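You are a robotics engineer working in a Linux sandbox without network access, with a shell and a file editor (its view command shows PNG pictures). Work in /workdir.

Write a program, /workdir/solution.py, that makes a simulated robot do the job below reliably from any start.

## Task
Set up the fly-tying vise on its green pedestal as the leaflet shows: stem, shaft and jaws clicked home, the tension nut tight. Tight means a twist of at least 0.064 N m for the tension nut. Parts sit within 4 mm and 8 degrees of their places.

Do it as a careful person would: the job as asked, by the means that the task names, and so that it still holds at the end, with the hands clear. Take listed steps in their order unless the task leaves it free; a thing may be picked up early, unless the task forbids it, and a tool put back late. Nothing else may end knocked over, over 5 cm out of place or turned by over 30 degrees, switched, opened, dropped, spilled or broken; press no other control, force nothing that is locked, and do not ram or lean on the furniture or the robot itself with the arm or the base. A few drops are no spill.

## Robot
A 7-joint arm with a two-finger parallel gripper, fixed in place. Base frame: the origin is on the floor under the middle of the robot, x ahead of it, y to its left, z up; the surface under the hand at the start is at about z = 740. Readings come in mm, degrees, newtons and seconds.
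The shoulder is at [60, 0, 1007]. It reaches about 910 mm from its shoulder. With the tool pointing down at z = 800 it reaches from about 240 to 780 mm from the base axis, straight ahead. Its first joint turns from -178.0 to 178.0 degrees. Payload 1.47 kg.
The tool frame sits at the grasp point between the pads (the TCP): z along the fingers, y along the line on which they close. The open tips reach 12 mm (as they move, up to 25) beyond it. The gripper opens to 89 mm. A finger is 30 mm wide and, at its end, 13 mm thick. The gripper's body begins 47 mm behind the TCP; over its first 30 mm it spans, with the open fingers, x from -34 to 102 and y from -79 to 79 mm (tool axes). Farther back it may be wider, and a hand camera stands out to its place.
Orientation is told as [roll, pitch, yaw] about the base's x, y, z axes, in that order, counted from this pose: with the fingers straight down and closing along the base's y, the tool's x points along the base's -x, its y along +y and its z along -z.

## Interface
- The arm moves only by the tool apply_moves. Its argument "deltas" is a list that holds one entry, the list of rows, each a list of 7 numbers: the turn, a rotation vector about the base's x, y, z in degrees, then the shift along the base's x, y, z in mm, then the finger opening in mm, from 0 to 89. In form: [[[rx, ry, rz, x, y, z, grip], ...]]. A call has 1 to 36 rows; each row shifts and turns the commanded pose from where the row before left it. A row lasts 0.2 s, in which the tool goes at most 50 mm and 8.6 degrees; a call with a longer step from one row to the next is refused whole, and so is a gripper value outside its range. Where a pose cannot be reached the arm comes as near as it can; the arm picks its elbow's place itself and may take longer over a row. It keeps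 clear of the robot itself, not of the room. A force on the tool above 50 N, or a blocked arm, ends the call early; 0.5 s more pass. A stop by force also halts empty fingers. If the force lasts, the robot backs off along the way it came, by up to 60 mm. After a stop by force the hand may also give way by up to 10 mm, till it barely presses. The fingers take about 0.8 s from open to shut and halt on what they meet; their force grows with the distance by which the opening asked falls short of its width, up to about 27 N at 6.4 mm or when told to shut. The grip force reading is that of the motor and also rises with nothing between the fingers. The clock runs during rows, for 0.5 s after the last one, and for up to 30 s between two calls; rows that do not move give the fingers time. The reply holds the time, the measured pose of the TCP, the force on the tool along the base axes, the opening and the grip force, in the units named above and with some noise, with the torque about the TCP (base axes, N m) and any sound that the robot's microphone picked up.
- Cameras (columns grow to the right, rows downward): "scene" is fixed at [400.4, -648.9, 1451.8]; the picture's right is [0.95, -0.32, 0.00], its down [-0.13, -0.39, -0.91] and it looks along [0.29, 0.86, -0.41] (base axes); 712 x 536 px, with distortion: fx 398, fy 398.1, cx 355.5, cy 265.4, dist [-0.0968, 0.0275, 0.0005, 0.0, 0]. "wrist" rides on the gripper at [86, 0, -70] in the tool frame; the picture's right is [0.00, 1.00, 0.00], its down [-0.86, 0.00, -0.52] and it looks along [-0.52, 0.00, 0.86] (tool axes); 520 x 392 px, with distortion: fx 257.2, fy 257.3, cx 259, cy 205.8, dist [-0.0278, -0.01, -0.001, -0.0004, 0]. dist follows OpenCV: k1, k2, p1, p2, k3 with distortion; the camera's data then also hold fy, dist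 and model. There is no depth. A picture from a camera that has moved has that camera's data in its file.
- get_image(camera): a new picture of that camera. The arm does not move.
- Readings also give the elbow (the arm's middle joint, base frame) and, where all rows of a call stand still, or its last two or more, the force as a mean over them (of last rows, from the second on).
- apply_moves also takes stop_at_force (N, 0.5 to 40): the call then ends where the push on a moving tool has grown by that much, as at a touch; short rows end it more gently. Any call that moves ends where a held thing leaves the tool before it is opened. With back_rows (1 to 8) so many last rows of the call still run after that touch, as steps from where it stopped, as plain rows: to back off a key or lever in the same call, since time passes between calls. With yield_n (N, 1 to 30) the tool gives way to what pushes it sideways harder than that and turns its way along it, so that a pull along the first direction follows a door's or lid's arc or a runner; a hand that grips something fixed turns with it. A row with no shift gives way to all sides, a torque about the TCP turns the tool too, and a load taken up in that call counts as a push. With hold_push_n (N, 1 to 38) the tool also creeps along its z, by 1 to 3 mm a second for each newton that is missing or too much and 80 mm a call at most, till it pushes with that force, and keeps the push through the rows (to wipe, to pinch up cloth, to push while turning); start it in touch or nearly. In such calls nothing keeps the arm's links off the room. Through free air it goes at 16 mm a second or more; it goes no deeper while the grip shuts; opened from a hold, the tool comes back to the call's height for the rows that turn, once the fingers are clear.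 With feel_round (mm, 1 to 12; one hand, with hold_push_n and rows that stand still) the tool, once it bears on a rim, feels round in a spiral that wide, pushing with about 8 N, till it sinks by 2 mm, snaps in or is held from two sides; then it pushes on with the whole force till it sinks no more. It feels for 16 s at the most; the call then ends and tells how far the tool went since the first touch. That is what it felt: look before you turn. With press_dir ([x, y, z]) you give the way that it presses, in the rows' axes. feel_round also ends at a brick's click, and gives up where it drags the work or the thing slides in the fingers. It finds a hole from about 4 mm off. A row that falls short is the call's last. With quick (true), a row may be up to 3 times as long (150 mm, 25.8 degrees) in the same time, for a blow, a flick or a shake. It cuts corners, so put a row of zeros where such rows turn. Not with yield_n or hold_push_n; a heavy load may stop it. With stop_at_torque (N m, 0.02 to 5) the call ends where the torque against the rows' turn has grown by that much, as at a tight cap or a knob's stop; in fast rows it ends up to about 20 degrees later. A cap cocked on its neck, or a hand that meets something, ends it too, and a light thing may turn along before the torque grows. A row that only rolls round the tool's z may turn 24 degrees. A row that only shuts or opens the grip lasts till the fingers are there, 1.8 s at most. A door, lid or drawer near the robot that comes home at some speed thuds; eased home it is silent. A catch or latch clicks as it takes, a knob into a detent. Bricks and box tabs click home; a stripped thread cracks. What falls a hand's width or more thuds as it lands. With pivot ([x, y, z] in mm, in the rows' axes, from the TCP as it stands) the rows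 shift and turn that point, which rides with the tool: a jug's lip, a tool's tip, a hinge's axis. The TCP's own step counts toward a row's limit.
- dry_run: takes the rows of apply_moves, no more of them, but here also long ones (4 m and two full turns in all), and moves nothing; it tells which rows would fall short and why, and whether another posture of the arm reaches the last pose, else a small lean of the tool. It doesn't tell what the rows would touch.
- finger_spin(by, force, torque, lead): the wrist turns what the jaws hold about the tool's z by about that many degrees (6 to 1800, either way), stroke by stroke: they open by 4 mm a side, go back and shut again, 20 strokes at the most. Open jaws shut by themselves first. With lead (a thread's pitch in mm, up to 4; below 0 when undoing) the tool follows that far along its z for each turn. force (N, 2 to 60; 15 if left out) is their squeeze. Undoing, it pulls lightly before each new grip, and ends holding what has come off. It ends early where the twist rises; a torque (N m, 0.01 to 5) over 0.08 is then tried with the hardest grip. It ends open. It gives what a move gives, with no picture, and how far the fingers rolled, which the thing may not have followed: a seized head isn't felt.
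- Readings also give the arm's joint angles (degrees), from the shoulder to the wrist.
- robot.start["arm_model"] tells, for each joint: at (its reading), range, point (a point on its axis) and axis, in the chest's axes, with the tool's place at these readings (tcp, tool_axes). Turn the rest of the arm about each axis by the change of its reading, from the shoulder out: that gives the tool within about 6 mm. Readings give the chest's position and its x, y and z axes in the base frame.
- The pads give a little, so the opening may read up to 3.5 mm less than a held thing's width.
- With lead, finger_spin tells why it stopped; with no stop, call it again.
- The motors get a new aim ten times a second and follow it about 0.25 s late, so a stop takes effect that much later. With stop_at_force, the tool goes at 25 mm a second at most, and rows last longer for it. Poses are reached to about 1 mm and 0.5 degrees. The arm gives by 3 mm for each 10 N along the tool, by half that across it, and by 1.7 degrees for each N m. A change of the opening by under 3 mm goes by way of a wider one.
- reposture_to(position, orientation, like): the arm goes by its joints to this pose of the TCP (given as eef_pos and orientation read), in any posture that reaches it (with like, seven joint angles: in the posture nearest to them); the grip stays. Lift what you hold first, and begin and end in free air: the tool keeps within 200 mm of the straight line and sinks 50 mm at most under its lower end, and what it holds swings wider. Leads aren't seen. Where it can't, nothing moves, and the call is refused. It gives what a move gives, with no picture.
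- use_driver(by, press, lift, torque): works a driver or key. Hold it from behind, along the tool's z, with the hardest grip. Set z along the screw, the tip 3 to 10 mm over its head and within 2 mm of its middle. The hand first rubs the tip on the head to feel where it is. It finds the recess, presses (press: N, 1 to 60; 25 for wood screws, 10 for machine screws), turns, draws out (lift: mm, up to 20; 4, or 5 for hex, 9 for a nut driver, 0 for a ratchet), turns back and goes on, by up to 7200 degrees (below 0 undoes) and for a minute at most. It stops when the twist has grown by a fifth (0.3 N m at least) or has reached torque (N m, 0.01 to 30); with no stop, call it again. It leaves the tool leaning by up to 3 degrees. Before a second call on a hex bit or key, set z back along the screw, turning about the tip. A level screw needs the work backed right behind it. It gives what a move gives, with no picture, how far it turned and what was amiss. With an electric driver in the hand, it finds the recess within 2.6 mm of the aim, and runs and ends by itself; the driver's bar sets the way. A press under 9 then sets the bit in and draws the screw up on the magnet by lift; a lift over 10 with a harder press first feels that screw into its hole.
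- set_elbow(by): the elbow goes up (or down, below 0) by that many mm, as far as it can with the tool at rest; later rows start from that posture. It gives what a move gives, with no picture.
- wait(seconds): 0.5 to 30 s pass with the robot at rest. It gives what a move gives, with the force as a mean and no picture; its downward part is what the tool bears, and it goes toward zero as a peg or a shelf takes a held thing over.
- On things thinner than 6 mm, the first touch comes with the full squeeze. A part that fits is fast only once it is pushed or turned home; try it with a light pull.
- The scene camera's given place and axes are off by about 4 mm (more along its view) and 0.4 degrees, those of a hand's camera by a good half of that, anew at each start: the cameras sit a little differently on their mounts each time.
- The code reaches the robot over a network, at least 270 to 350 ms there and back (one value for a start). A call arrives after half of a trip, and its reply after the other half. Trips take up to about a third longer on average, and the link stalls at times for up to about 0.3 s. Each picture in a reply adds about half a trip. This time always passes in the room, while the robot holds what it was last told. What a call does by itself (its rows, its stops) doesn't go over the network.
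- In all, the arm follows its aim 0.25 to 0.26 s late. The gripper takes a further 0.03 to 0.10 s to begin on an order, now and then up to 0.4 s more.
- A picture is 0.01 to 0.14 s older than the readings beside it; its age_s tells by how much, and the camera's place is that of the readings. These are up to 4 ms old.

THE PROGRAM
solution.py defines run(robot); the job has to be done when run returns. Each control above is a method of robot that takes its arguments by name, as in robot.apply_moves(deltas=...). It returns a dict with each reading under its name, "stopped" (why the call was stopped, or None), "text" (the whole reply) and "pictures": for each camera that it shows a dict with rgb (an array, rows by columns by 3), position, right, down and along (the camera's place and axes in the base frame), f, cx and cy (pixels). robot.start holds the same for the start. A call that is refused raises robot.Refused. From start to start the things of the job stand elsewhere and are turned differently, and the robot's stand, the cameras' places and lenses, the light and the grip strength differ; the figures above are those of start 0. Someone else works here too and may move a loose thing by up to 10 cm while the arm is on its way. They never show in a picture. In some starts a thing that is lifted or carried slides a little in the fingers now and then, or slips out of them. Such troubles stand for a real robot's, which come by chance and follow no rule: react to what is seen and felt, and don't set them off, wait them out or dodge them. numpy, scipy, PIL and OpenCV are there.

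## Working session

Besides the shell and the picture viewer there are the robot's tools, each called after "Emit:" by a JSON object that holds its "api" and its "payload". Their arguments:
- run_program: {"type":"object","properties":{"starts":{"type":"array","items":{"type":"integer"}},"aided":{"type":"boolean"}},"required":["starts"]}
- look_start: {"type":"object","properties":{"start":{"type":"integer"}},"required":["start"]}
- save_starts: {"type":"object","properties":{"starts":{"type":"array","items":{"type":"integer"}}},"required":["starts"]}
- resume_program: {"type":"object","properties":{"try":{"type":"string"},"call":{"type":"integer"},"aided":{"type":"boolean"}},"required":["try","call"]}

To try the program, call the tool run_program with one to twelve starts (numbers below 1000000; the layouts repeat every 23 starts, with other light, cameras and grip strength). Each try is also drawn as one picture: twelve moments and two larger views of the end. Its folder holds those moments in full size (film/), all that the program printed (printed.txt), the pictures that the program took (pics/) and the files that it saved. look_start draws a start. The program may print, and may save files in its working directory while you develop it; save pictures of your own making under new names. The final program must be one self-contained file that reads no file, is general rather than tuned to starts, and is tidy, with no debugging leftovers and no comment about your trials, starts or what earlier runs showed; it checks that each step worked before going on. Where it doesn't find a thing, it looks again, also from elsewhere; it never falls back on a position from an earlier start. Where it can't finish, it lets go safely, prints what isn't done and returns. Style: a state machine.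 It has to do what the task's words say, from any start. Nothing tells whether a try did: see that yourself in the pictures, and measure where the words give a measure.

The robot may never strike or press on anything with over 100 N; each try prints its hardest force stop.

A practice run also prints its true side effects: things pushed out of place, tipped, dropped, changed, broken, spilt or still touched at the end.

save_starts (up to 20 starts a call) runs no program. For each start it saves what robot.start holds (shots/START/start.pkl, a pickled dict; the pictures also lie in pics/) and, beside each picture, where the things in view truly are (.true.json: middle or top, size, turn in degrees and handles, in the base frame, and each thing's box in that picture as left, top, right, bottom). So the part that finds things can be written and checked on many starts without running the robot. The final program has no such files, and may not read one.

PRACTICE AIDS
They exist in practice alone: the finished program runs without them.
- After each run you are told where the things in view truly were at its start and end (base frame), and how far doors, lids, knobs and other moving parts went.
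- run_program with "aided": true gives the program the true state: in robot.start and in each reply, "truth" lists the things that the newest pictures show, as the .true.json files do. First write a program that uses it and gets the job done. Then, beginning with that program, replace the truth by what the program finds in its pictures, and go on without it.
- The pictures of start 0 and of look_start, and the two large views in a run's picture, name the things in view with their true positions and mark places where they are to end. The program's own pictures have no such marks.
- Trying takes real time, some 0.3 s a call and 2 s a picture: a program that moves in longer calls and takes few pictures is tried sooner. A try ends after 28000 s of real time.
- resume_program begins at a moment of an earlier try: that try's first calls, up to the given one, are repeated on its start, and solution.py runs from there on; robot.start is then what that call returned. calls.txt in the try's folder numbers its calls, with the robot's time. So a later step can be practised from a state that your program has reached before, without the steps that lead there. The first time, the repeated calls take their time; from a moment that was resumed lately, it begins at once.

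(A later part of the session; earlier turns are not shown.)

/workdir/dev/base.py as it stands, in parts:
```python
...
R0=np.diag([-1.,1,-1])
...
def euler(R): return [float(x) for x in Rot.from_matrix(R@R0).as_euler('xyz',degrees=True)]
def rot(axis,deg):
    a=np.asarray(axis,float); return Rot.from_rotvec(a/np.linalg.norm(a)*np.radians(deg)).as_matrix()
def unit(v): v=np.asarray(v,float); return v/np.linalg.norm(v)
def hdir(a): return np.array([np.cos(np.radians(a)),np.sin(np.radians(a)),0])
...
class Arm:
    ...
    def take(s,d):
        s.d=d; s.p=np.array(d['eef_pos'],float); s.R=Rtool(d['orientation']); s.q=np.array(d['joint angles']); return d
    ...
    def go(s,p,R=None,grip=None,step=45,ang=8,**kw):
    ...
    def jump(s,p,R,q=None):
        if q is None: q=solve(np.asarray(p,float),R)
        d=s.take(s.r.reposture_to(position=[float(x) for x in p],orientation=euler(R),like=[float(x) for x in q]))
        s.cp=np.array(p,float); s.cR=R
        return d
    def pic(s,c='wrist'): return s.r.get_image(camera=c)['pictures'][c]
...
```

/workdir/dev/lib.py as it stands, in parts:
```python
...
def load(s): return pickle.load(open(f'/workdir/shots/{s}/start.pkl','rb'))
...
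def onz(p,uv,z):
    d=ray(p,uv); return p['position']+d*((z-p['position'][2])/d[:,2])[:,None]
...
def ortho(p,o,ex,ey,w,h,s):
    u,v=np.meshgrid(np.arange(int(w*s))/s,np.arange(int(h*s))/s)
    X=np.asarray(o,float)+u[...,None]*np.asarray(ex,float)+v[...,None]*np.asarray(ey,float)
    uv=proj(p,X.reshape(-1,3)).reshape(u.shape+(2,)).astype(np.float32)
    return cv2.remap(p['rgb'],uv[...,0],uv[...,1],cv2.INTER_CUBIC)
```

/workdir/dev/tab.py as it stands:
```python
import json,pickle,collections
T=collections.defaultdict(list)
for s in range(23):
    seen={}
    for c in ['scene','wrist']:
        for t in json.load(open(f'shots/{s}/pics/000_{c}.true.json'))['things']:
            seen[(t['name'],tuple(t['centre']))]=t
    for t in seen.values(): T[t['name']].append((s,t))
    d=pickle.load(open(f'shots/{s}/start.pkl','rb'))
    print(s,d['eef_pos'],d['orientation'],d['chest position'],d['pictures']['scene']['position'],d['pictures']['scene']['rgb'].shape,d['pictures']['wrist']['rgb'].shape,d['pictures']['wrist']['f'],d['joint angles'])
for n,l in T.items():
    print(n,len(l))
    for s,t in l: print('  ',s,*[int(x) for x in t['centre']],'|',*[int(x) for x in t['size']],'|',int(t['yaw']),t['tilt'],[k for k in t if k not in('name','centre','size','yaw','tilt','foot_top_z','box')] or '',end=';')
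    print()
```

View /workdir/dev/v2.png

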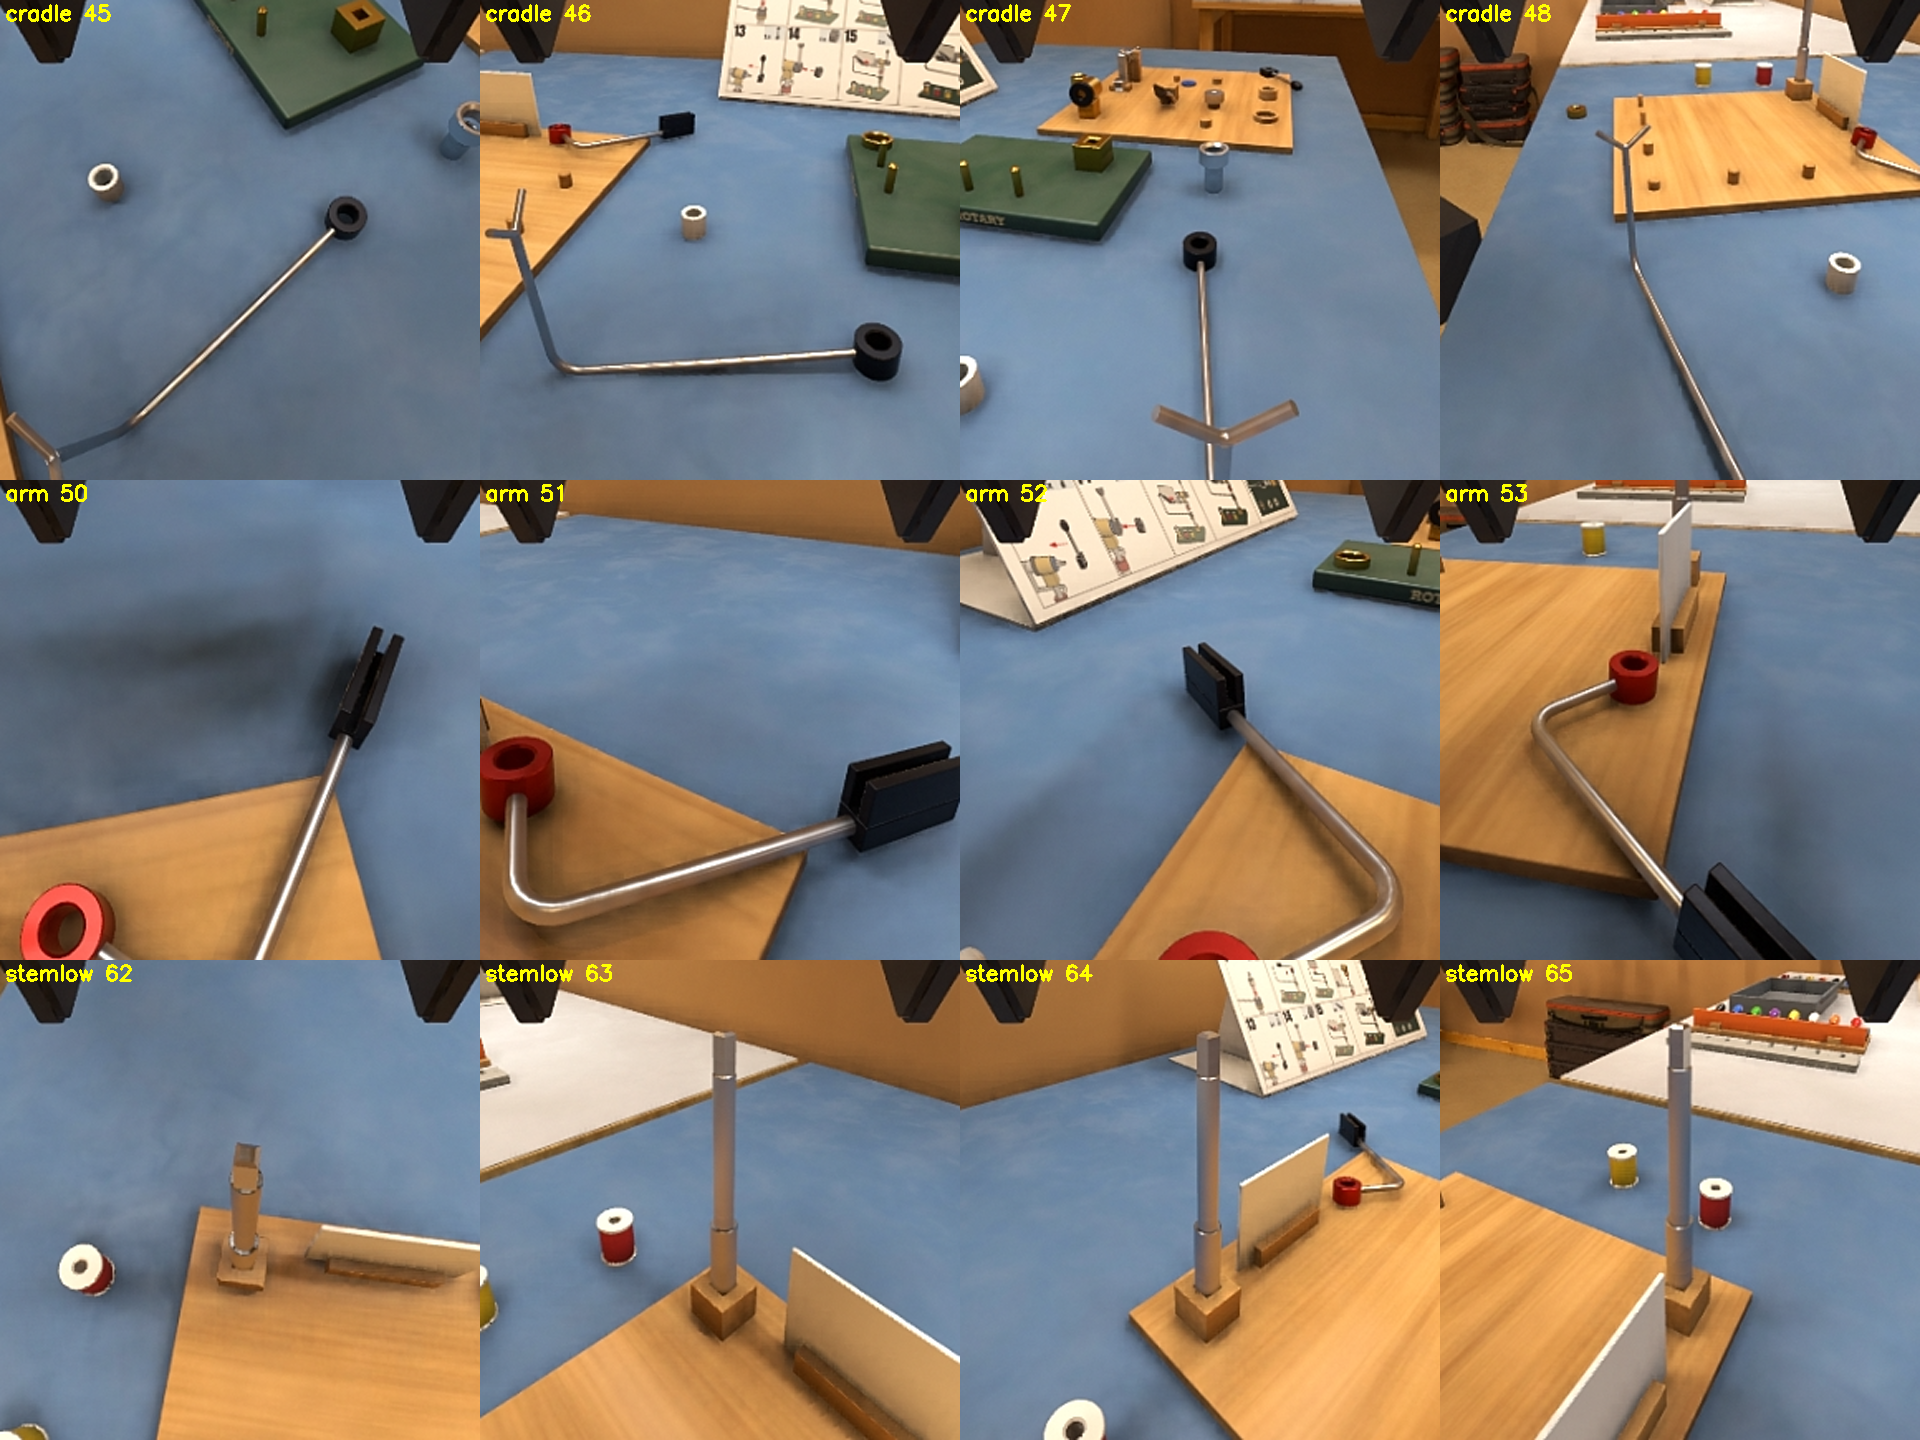

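View /workdir/dev/v.png

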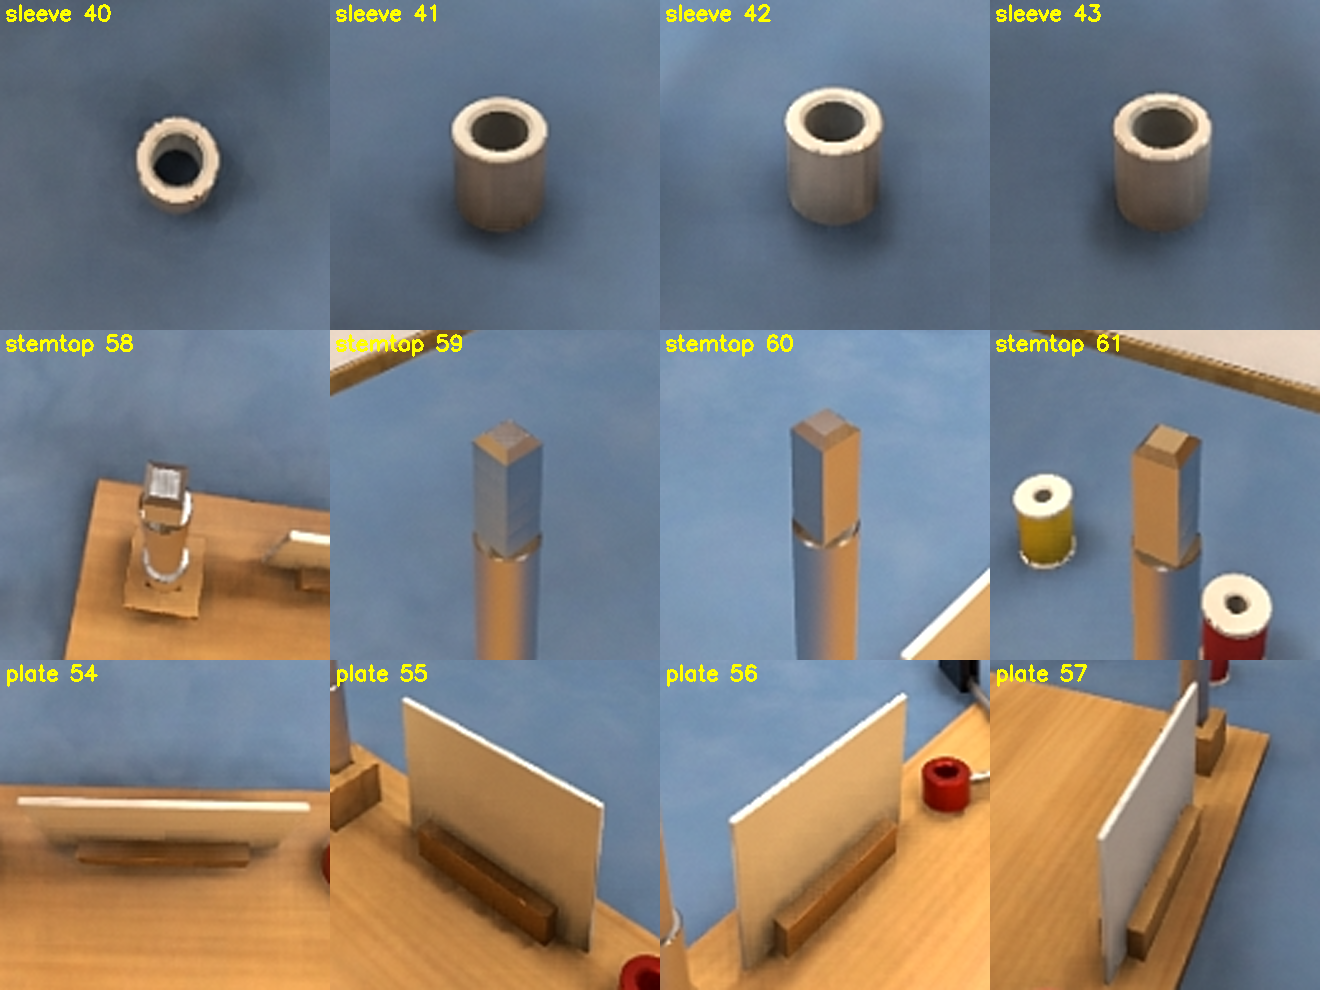

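```bash
cd /workdir
cat dev/base.py > solution.py; cat >> solution.py <<'E'
def run(robot):
    a=Arm(robot)
    S=robot.start['pictures']['scene']; log=[]
    c=S['position']+S['along']*230; print(c,S['along'],S['down'],S['right'])
    h=unit([c[0]-60,c[1],0]); 
    for roll in (0,90,180):
        z=h; x=rot(z,roll)@Z; R=np.array([x,np.cross(z,x),z]).T
        p=c+h*40
        try: a.jump(p,R)
        except Exception as e: print('refused',roll,e); continue
        for g in (89,30,0):
            a.go(p,R,grip=g); robot.wait(seconds=1); d=a.take(robot.wait(seconds=.5))
            log.append((roll,g,d['opening'],a.p,a.R,a.pic('scene'),a.pic() if roll==0 else None))
    pickle.dump(log,open('grip.pkl','wb'))
    Rz=rot(Z,120)@R0
    P=np.array([470,360,0.])
    a.jump(P+[0,0,900],Rz)
    def touch(R,g):
        a.go(P+[0,0,800],R,grip=g); a.go(P+[0,0,775],R); robot.wait(seconds=.7)
        d=a.go(P+[0,0,740],R,step=1,stop_at_force=3); d2=a.take(robot.wait(seconds=.6))
        print('touch',g,d2['opening'],euler(R)[:2],d['eef_pos'][2],d['contact_force'],d2['eef_pos'][2],d2['mean force'])
        a.go(P+[0,0,800],R)
    for g in (89,60,40,30,20,10,0): touch(Rz,g)
    for t in (15,30,45,-15): touch(Rz@rot([0,1,0],t),20)
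    # push the pedestal
    a.go(P+[0,0,850],Rz,grip=0)
    e=hdir(-135); n=hdir(-45); c=np.array([545,237,0.])
    s=c-n*75+e*0+[0,0,770]
    a.go(s+[0,0,80],rot(Z,135)@R0); a.go(s)
    for i in range(10):
        d=a.go(a.cp+n*3,step=1); d=a.take(robot.wait(seconds=.5)); print(((a.p-c)@n).round(1),d['mean force'])
        if np.linalg.norm(d['mean force'])>30: break
    a.go(a.cp-n*20); a.go(a.cp+[0,0,150]); 
E
```

```text
(no output)
```

Emit:
{"api": "run_program", "payload": {"starts": [1], "aided": true}}

```text
start 1: the program ran to its end; ended at 193 s after 121 calls; force stops 0; side effects: none; picture: runs/008_start1/film.png
truly, at the start (base frame, mm): vise pedestal middle [545.0, 237.0, 759.0], turned -135.0 degrees; thread spool middle [175.0, 629.0, 754.0], turned -150.0 degrees; thread spool middle [109.0, 578.0, 754.0], turned -67.0 degrees; stacker cup middle [696.0, 139.0, 764.0], turned 168.0 degrees; stacker funnel middle [463.0, 118.0, 758.0], turned 6.0 degrees; stop collar middle [60.0, 395.0, 745.0], turned -35.0 degrees; bobbin cradle middle [341.0, 209.0, 784.0], turned -32.0 degrees; spacer sleeve middle [382.0, 302.0, 748.0], turned 158.0 degrees; sight plate arm middle [401.0, 468.0, 756.0], turned -174.0 degrees; sight plate middle [303.0, 535.0, 779.0], turned -46.0 degrees; vise head middle [647.0, 148.0, 769.0], turned -134.0 degrees; friction washer middle [687.0, -1.0, 750.0], turned 45.0 degrees; crank handle middle [632.0, -114.0, 752.0], turned 85.0 degrees; vise stem middle [243.0, 582.0, 824.0], turned -46.0 degrees; rotary shaft middle [740.0, 58.0, 770.0], turned -134.0 degrees; tension nut middle [597.0, 22.0, 761.0], turned -44.0 degrees
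truly, at the end (base frame, mm): vise pedestal middle [552.0, 230.0, 759.0], turned -135.0 degrees; thread spool middle [175.0, 629.0, 754.0], turned -150.0 degrees; thread spool middle [109.0, 578.0, 754.0], turned -67.0 degrees; stacker cup middle [696.0, 139.0, 764.0], turned 168.0 degrees; stacker funnel middle [463.0, 118.0, 758.0], turned 6.0 degrees; stop collar middle [60.0, 395.0, 745.0], turned -35.0 degrees; bobbin cradle middle [341.0, 209.0, 784.0], turned -32.0 degrees; spacer sleeve middle [382.0, 302.0, 748.0], turned 158.0 degrees; sight plate arm middle [401.0, 468.0, 756.0], turned -174.0 degrees; sight plate middle [303.0, 535.0, 779.0], turned -46.0 degrees; vise head middle [647.0, 148.0, 769.0], turned -134.0 degrees; vise stem middle [243.0, 582.0, 824.0], turned -46.0 degrees; rotary shaft middle [740.0, 58.0, 770.0], turned -134.0 degrees; leaflet middle [758.0, 429.0, 873.0], turned -48.0 degrees; head parts board middle [650.0, 27.0, 764.0], turned -44.0 degrees; stem parts board middle [242.0, 447.0, 754.0], turned -46.0 degrees
 [0.0, 0.0] 761.6 [0.2, 0.6, -0.6] 761.6 [0.25, 0.37, 0.44]
stopped stopped in row 14: the force on the tool changed by as much as was asked; the commanded pose now lies on the row's line, as far along as the tool got []
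touch 40 40.0 [0.0, 0.0] 764.6 [-0.5, 0.5, 0.3] 764.6 [-0.09, -0.17, -0.01]
stopped stopped in row 12: the force on the tool changed by as much as was asked; the commanded pose now lies on the row's line, as far along as the tool got []
touch 30 29.7 [0.0, 0.0] 764.7 [0.4, 0.6, 0.0] 764.7 [-0.27, 0.17, 0.35]
stopped stopped in row 12: the force on the tool changed by as much as was asked; the commanded pose now lies on the row's line, as far along as the tool got []
touch 20 19.9 [0.0, 0.0] 765.2 [0.5, 0.1, 0.5] 765.2 [0.05, 0.12, 0.27]
stopped stopped in row 12: the force on the tool changed by as much as was asked; the commanded pose now lies on the row's line, as far along as the tool got []
touch 10 9.4 [0.0, 0.0] 765.0 [-0.9, 1.4, 0.2] 765.0 [-0.13, -0.27, 0.31]
stopped stopped in row 12: the force on the tool changed by as much as was asked; the commanded pose now lies on the row's line, as far along as the tool got []
touch 0 0.0 [0.0, 0.0] 764.4 [-0.2, -0.4, -0.5] 764.4 [0.27, 0.03, 0.05]
stopped stopped in row 9: the force on the tool changed by as much as was asked; the commanded pose now lies on the row's line, as far along as the tool got []
touch 20 19.8 [0.0, 14.999999999999996] 768.7 [-0.1, -0.2, 1.3] 768.7 [-0.27, -0.22, 0.48]
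stopped stopped in row 9: the force on the tool changed by as much as was asked; the commanded pose now lies on the row's line, as far along as the tool got []
touch 20 19.8 [0.0, 29.999999999999993] 769.2 [-0.2, 0.1, 0.5] 769.2 [0.06, -0.31, 0.26]
stopped stopped in row 9: the force on the tool changed by as much as was asked; the commanded pose now lies on the row's line, as far along as the tool got []
touch 20 19.8 [0.0, 45.00000000000003] 768.8 [0.3, 0.0, 0.3] 768.9 [-0.14, -0.44, 0.41]
stopped stopped in row 9: the force on the tool changed by as much as was asked; the commanded pose now lies on the row's line, as far along as the tool got []
touch 20 19.8 [0.0, -14.999999999999996] 769.2 [-0.5, -0.4, -0.2] 769.2 [0.13, -0.07, 0.38]
-73.2 [-0.08, -0.02, -0.07]
-70.9 [-0.18, 0.05, -0.12]
-70.9 [-2.86, 3.47, 0.15]
-70.9 [-4.74, 5.45, 0.78]
-70.8 [-8.59, 6.12, 2.48]
-70.7 [-11.22, 8.72, 2.87]
-67.8 [-13.13, 7.86, 3.72]
-65.0 [-12.02, 9.74, 2.63]
-62.0 [-11.35, 8.5, 2.85]
-60.2 [-11.84, 9.93, 2.74]
```

```bash
cd /workdir/dev; head -8 ../runs/008_start1/printed.txt | cut -c1-200; python3 -c "
from lib import *
L=pickle.load(open('../runs/008_start1/grip.pkl','rb'))
ims=[]
for roll,g,op,p,R,S,W in L:
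    if g==0: continue
    # orthographic-like resample in the tool plane facing the camera
    v=R.T@(S['position']-p); 
    ax=1 if abs(v[0])>abs(v[1]) else 0
    print(roll,g,op,v.round())
    o=p+R[:,2]*-260+R[:,ax]*-110
    im=ortho(S,o,R[:,2],R[:,ax],300,230,2.1)[:,:,::-1].copy()
    im=(255*(im/255.)**.6).astype(np.uint8)
    for z in range(-250,40,50): cv2.line(im,(int((z+260)*2.1),0),(int((z+260)*2.1),15),(0,255,0)); cv2.putText(im,str(z),(int((z+260)*2.1),30),0,.5,(0,255,0))
    for y in range(-100,120,20): cv2.line(im,(615,int((y+110)*2.1)),(630,int((y+110)*2.1)),(0,255,0)); cv2.putText(im,str(y),(590,int((y+110)*2.1)),0,.4,(0,255,0))
    ims.append(im)
n=len(ims)//2
cv2.imwrite('v.png',np.vstack([np.hstack(ims[0::2]),np.hstack(ims[1::2])]))
"
```

```text
[ 420.202  442.66  1229.196] [ 0.0874 -0.248  -0.9648] [-0.3206  0.91   -0.263 ] [-0.9432 -0.3323  0.    ]
solution.py:83: UserWarning: Gimbal lock detected. Setting third angle to zero since it is not possible to uniquely determine all angles.
  try: a.jump(p,R)
refused 180 'NoneType' object is not iterable
stopped stopped in row 26: the force on the tool changed by as much as was asked; the commanded pose now lies on the row's line, as far along as the tool got []
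touch 89 88.9 [0.0, 0.0] 752.3 [-0.2, -0.1, 0.6] 752.4 [-0.27, -0.09, 0.42]
stopped stopped in row 16: the force on the tool changed by as much as was asked; the commanded pose now lies on the row's line, as far along as the tool got []
touch 60 60.4 [0.0, 0.0] 761.6 [0.2, 0.6, -0.6] 761.6 [0.25, 0.37, 0.44]
0 89 89.0 [222. -52.  -9.]
0 30 30.3 [222. -52.  -9.]
90 89 88.8 [ -53. -223.  -10.]
90 30 30.7 [ -53. -223.  -10.]
```

View /workdir/dev/v.png

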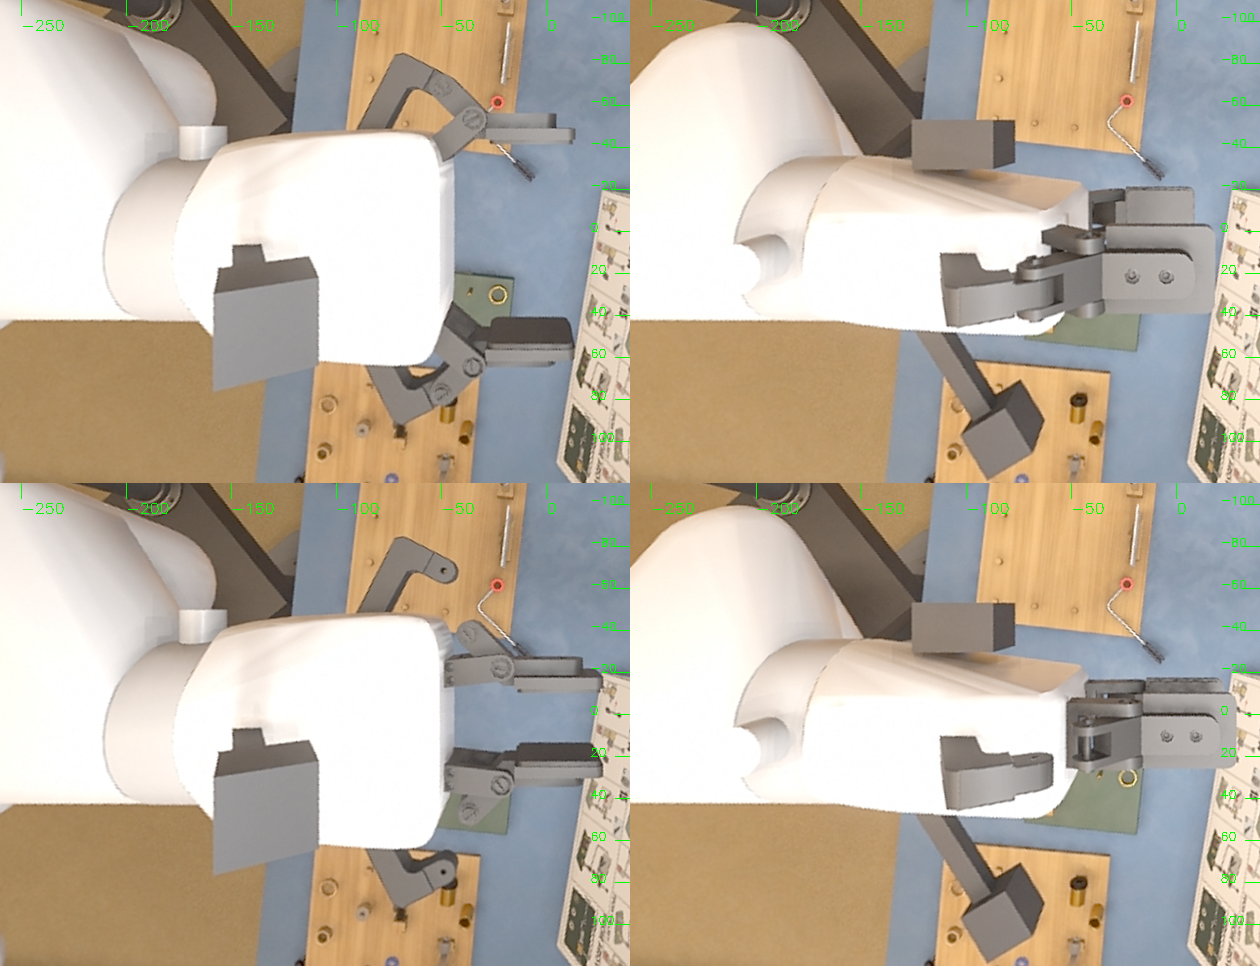

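```bash
cd /workdir
cd dev; python3 -c "
from lib import *
L=pickle.load(open('../runs/007_start1/survey.pkl','rb'))
print(onz(L[4][1],[[236,152]],778))
"; cd ..; cat dev/base.py > solution.py; cat >> solution.py <<'E'
def run(robot):
    a=Arm(robot)
    c=np.array([545,237,0.]); s=c+hdir(-135)*55+[0,0,783]
    R=rot(Z,45)@R0
    a.jump(s+[0,0,120],R); a.go(s+[0,0,30],grip=45); a.go(s); d=a.go(s,grip=0); print(d['opening'],d['gripper_force'],d['contact_force'])
    for k in range(1,9):
        M=rot(Z,10*k); p=c+hdir(135)*8*k+M@(s-c)
        d=a.go(p,M@R,step=4,ang=2.5); print(d['eef_pos'],d['orientation'],d['contact_force'],d['moment'],d['opening'])
    a.go(a.cp,grip=45); a.go(a.cp+[0,0,120]); d=a.go(np.array([420,250,1000]),R)
    d=robot.get_image(camera='scene'); pickle.dump(d['truth'],open('t.pkl','wb'))
    print([t for t in d['truth'] if 'board' in t['name'] or 'leaf' in t['name']] if isinstance(d['truth'],list) else d['truth'].keys())
E
```

```text
[[523.18709293 186.85970841 778.        ]]
```

Emit:
{"api": "run_program", "payload": {"starts": [1], "aided": true}}

```text
start 1: the program ran to its end; ended at 33 s after 16 calls; force stops 4, the hardest at 50 N; side effects: none; picture: runs/009_start1/film.png
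truly, at the start (base frame, mm): vise pedestal middle [545.0, 237.0, 759.0], turned -135.0 degrees; thread spool middle [175.0, 629.0, 754.0], turned -150.0 degrees; thread spool middle [109.0, 578.0, 754.0], turned -67.0 degrees; stacker cup middle [696.0, 139.0, 764.0], turned 168.0 degrees; stacker funnel middle [463.0, 118.0, 758.0], turned 6.0 degrees; stop collar middle [60.0, 395.0, 745.0], turned -35.0 degrees; bobbin cradle middle [341.0, 209.0, 784.0], turned -32.0 degrees; spacer sleeve middle [382.0, 302.0, 748.0], turned 158.0 degrees; sight plate arm middle [401.0, 468.0, 756.0], turned -174.0 degrees; sight plate middle [303.0, 535.0, 779.0], turned -46.0 degrees; vise head middle [647.0, 148.0, 769.0], turned -134.0 degrees; friction washer middle [687.0, -1.0, 750.0], turned 45.0 degrees; crank handle middle [632.0, -114.0, 752.0], turned 85.0 degrees; vise stem middle [243.0, 582.0, 824.0], turned -46.0 degrees; rotary shaft middle [740.0, 58.0, 770.0], turned -134.0 degrees; tension nut middle [597.0, 22.0, 761.0], turned -44.0 degrees
truly, at the end (base frame, mm): vise pedestal middle [545.0, 237.0, 759.0], turned -135.0 degrees; thread spool middle [175.0, 629.0, 754.0], turned -150.0 degrees; thread spool middle [109.0, 578.0, 754.0], turned -67.0 degrees; stacker cup middle [696.0, 139.0, 764.0], turned 168.0 degrees; stacker funnel middle [463.0, 118.0, 758.0], turned 6.0 degrees; stop collar middle [60.0, 395.0, 745.0], turned -35.0 degrees; bobbin cradle middle [341.0, 209.0, 784.0], turned -32.0 degrees; spacer sleeve middle [382.0, 302.0, 748.0], turned 158.0 degrees; sight plate arm middle [401.0, 468.0, 756.0], turned -174.0 degrees; sight plate middle [303.0, 535.0, 779.0], turned -46.0 degrees; vise head middle [647.0, 148.0, 769.0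], turned -134.0 degrees; friction washer middle [687.0, -1.0, 750.0], turned 45.0 degrees; crank handle middle [632.0, -114.0, 752.0], turned 85.0 degrees; vise stem middle [243.0, 582.0, 824.0], turned -46.0 degrees; rotary shaft middle [740.0, 58.0, 770.0], turned -134.0 degrees; tension nut middle [597.0, 22.0, 761.0], turned -44.0 degrees
stopped stopped in row 1: the force on the tool passed its limit at 50 N (the readings are from after the stop); the commanded pose is now the measured one []
stopped stopped in row 1: the force on the tool passed its limit at 50 N (the readings are from after the stop); the commanded pose is now the measured one []
14.2 1.5 [0.6, -1.1, 2.6]
[516.8, 195.3, 802.6] [-0.8, -0.4, 54.2] [-3.9, -8.6, 34.7] [-0.43, 0.2, -0.03] 0.0
[515.8, 195.9, 801.8] [-0.5, -0.3, 64.3] [-8.9, -9.7, 36.5] [-0.55, 0.34, -0.08] 0.0
[517.1, 196.8, 801.5] [-0.2, 0.2, 74.1] [-13.8, -11.3, 39.3] [-0.47, 0.45, -0.12] 0.0
[519.8, 201.7, 802.1] [-0.2, 0.2, 84.5] [-13.3, -13.8, 38.8] [-0.44, 0.38, 0.0] 0.0
stopped stopped in row 4: the force on the tool passed its limit at 50 N (the readings are from after the stop); the commanded pose is now the measured one []
[523.8, 204.4, 801.9] [0.1, 0.5, 93.9] [-1.7, 0.0, 4.1] [-0.07, 0.08, 0.0] 0.0
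[528.5, 211.7, 801.6] [0.0, 1.1, 104.2] [-13.5, -14.1, 38.9] [-0.75, 0.46, -0.05] 0.0
stopped stopped in row 5: the force on the tool passed its limit at 50 N (the readings are from after the stop); the commanded pose is now the measured one []
[525.2, 225.8, 780.2] [1.6, 0.5, 113.3] [0.4, 0.0, 2.2] [0.02, -0.02, 0.02] 0.0
[530.9, 236.3, 783.9] [-0.2, 0.4, 125.2] [0.4, -0.8, 0.2] [-0.02, 0.0, -0.01] 0.0
[]
```

```bash
cd /workdir; sed -i 's/s=c+hdir(-135)\*55+\[0,0,783\]/s=np.array([523,187,785.])/' solution.py; sed -i 's/^    print(\[t for.*/    print(str(d["truth"])[:300])/' solution.py
```

```text
(no output)
```

Emit:
{"api": "run_program", "payload": {"starts": [1], "aided": true}}

```text
start 1: the program ran to its end; ended at 31 s after 16 calls; force stops 0; side effects: none; picture: runs/010_start1/film.png
truly, at the start (base frame, mm): vise pedestal middle [545.0, 237.0, 759.0], turned -135.0 degrees; thread spool middle [175.0, 629.0, 754.0], turned -150.0 degrees; thread spool middle [109.0, 578.0, 754.0], turned -67.0 degrees; stacker cup middle [696.0, 139.0, 764.0], turned 168.0 degrees; stacker funnel middle [463.0, 118.0, 758.0], turned 6.0 degrees; stop collar middle [60.0, 395.0, 745.0], turned -35.0 degrees; bobbin cradle middle [341.0, 209.0, 784.0], turned -32.0 degrees; spacer sleeve middle [382.0, 302.0, 748.0], turned 158.0 degrees; sight plate arm middle [401.0, 468.0, 756.0], turned -174.0 degrees; sight plate middle [303.0, 535.0, 779.0], turned -46.0 degrees; vise head middle [647.0, 148.0, 769.0], turned -134.0 degrees; friction washer middle [687.0, -1.0, 750.0], turned 45.0 degrees; crank handle middle [632.0, -114.0, 752.0], turned 85.0 degrees; vise stem middle [243.0, 582.0, 824.0], turned -46.0 degrees; rotary shaft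 middle [740.0, 58.0, 770.0], turned -134.0 degrees; tension nut middle [597.0, 22.0, 761.0], turned -44.0 degrees
truly, at the end (base frame, mm): vise pedestal middle [560.0, 252.0, 759.0], turned -126.0 degrees; thread spool middle [175.0, 629.0, 754.0], turned -150.0 degrees; thread spool middle [109.0, 578.0, 754.0], turned -67.0 degrees; stacker cup middle [696.0, 139.0, 764.0], turned 168.0 degrees; stacker funnel middle [463.0, 118.0, 758.0], turned 6.0 degrees; stop collar middle [60.0, 395.0, 745.0], turned -35.0 degrees; bobbin cradle middle [341.0, 209.0, 784.0], turned -32.0 degrees; spacer sleeve middle [382.0, 302.0, 748.0], turned 158.0 degrees; sight plate arm middle [401.0, 468.0, 756.0], turned -174.0 degrees; sight plate middle [303.0, 535.0, 779.0], turned -46.0 degrees; vise head middle [647.0, 148.0, 769.0], turned -134.0 degrees; friction washer middle [687.0, -1.0, 750.0], turned 45.0 degrees; crank handle middle [632.0, -114.0, 752.0], turned 85.0 degrees; vise stem middle [243.0, 582.0, 824.0], turned -46.0 degrees; rotary shaft middle [740.0, 58.0, 770.0], turned -134.0 degrees; tension nut middle [597.0, 22.0, 761.0], turned -44.0 degrees
21.8 27.7 [-0.5, 1.5, -0.1]
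[525.2, 189.7, 785.0] [0.2, 0.2, 53.9] [-2.9, 0.7, 0.6] [0.06, -0.06, -0.73] 24.6
[527.9, 189.0, 783.6] [0.4, 0.6, 63.9] [-8.9, -3.9, 2.6] [-0.14, 0.25, -0.54] 27.5
[531.7, 194.0, 783.7] [0.4, 0.9, 74.0] [-10.9, -7.5, 5.5] [-0.19, 0.16, -0.43] 29.3
[534.5, 198.6, 783.9] [0.5, 1.0, 84.4] [-6.5, -8.8, 0.8] [-0.25, -0.02, -0.29] 30.5
[538.0, 206.6, 782.7] [0.6, 1.0, 94.0] [-5.7, -11.4, 0.3] [-0.35, 0.3, -0.08] 30.6
[541.3, 231.2, 783.5] [0.3, -0.4, 105.2] [-3.6, 5.8, 0.0] [0.05, 0.04, -0.02] 0.0
stopped stopped in row 1: the held thing left the tool; the commanded pose is now the measured one []
[541.2, 233.4, 784.5] [-0.1, -0.6, 105.1] [0.8, -0.1, -0.4] [0.02, -0.01, -0.01] 0.0
[545.2, 248.9, 785.5] [0.0, 0.0, 125.2] [0.5, 0.4, -0.9] [0.01, -0.01, 0.0] 0.0
[{'name': 'vise pedestal', 'centre': [560.0, 252.0, 759.0], 'size': [170.0, 110.0, 38.0], 'yaw': -126.0, 'tilt': 0, 'foot_top_z': [740.0, 778.0]}, {'name': 'thread spool', 'centre': [175.0, 629.0, 754.0], 'size': [20.0, 20.0, 29.0], 'yaw': -150.0, 'tilt': 0, 'foot_top_z': [740.0, 769.0]}, {'name': '
```

```bash
cd /workdir; python3 - <<'E'
s=open('solution.py').read()
s=s.replace("M=rot(Z,10*k); p=c+hdir(135)*8*k+M@(s-c)","M=rot(Z,-10*k); o=c-(s-c)*[1,1,0]*.9; p=o+M@(s-o)")
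s=s.replace("R=rot(Z,45)@R0","R=rot(Z,-45)@R0").replace('    print(str(d["truth"])[:300])','')
open('solution.py','w').write(s)
E
```

```text
(no output)
```

Emit:
{"api": "run_program", "payload": {"starts": [1], "aided": true}}

```text
start 1: the program ran to its end; ended at 29 s after 16 calls; force stops 0; side effects: none; picture: runs/011_start1/film.png
truly, at the start (base frame, mm): vise pedestal middle [545.0, 237.0, 759.0], turned -135.0 degrees; thread spool middle [175.0, 629.0, 754.0], turned -150.0 degrees; thread spool middle [109.0, 578.0, 754.0], turned -67.0 degrees; stacker cup middle [696.0, 139.0, 764.0], turned 168.0 degrees; stacker funnel middle [463.0, 118.0, 758.0], turned 6.0 degrees; stop collar middle [60.0, 395.0, 745.0], turned -35.0 degrees; bobbin cradle middle [341.0, 209.0, 784.0], turned -32.0 degrees; spacer sleeve middle [382.0, 302.0, 748.0], turned 158.0 degrees; sight plate arm middle [401.0, 468.0, 756.0], turned -174.0 degrees; sight plate middle [303.0, 535.0, 779.0], turned -46.0 degrees; vise head middle [647.0, 148.0, 769.0], turned -134.0 degrees; friction washer middle [687.0, -1.0, 750.0], turned 45.0 degrees; crank handle middle [632.0, -114.0, 752.0], turned 85.0 degrees; vise stem middle [243.0, 582.0, 824.0], turned -46.0 degrees; rotary shaft middle [740.0, 58.0, 770.0], turned -134.0 degrees; tension nut middle [597.0, 22.0, 761.0], turned -44.0 degrees
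truly, at the end (base frame, mm): vise pedestal middle [509.0, 285.0, 759.0], turned 166.0 degrees; thread spool middle [175.0, 629.0, 754.0], turned -150.0 degrees; thread spool middle [109.0, 578.0, 754.0], turned -67.0 degrees; stacker cup middle [696.0, 139.0, 764.0], turned 168.0 degrees; stacker funnel middle [463.0, 118.0, 758.0], turned 6.0 degrees; stop collar middle [60.0, 395.0, 745.0], turned -35.0 degrees; bobbin cradle middle [341.0, 209.0, 784.0], turned -32.0 degrees; spacer sleeve middle [382.0, 302.0, 748.0], turned 158.0 degrees; sight plate arm middle [401.0, 468.0, 756.0], turned -174.0 degrees; sight plate middle [303.0, 535.0, 779.0], turned -46.0 degrees; vise head middle [647.0, 148.0, 769.0], turned -134.0 degrees; friction washer middle [687.0, -1.0, 750.0], turned 45.0 degrees; crank handle middle [632.0, -114.0, 752.0], turned 85.0 degrees; vise stem middle [243.0, 582.0, 824.0], turned -46.0 degrees; rotary shaft middle [740.0, 58.0, 770.0], turned -134.0 degrees; tension nut middle [597.0, 22.0, 761.0], turned -44.0 degrees
22.1 27.6 [-2.0, 1.5, 2.8]
[510.3, 192.6, 785.3] [0.1, -0.1, -54.1] [6.0, -0.9, 0.6] [-0.06, -0.09, 0.46] 22.7
[496.3, 202.7, 786.1] [0.1, -0.4, -64.2] [3.8, -6.0, 0.8] [-0.16, -0.2, 0.57] 23.0
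[485.9, 215.0, 786.3] [0.1, -0.2, -74.4] [4.7, -6.1, 4.0] [-0.24, -0.11, 0.6] 24.0
[473.2, 232.7, 785.5] [0.2, -0.3, -84.2] [3.4, -4.7, 1.0] [-0.16, -0.16, 0.59] 24.0
[465.9, 247.5, 785.8] [0.2, -0.3, -94.5] [0.7, -6.2, 1.8] [-0.27, -0.14, 0.44] 25.1
[464.2, 265.8, 783.8] [0.2, -0.3, -104.6] [2.6, -5.6, 0.2] [-0.05, 0.06, 0.53] 25.1
[463.7, 283.1, 783.6] [0.3, -0.6, -114.8] [2.5, -7.5, 2.0] [-0.11, -0.02, 0.32] 25.1
[466.5, 298.6, 783.1] [0.3, -0.8, -124.7] [2.2, -7.3, 0.0] [-0.18, -0.04, 0.17] 23.9
```

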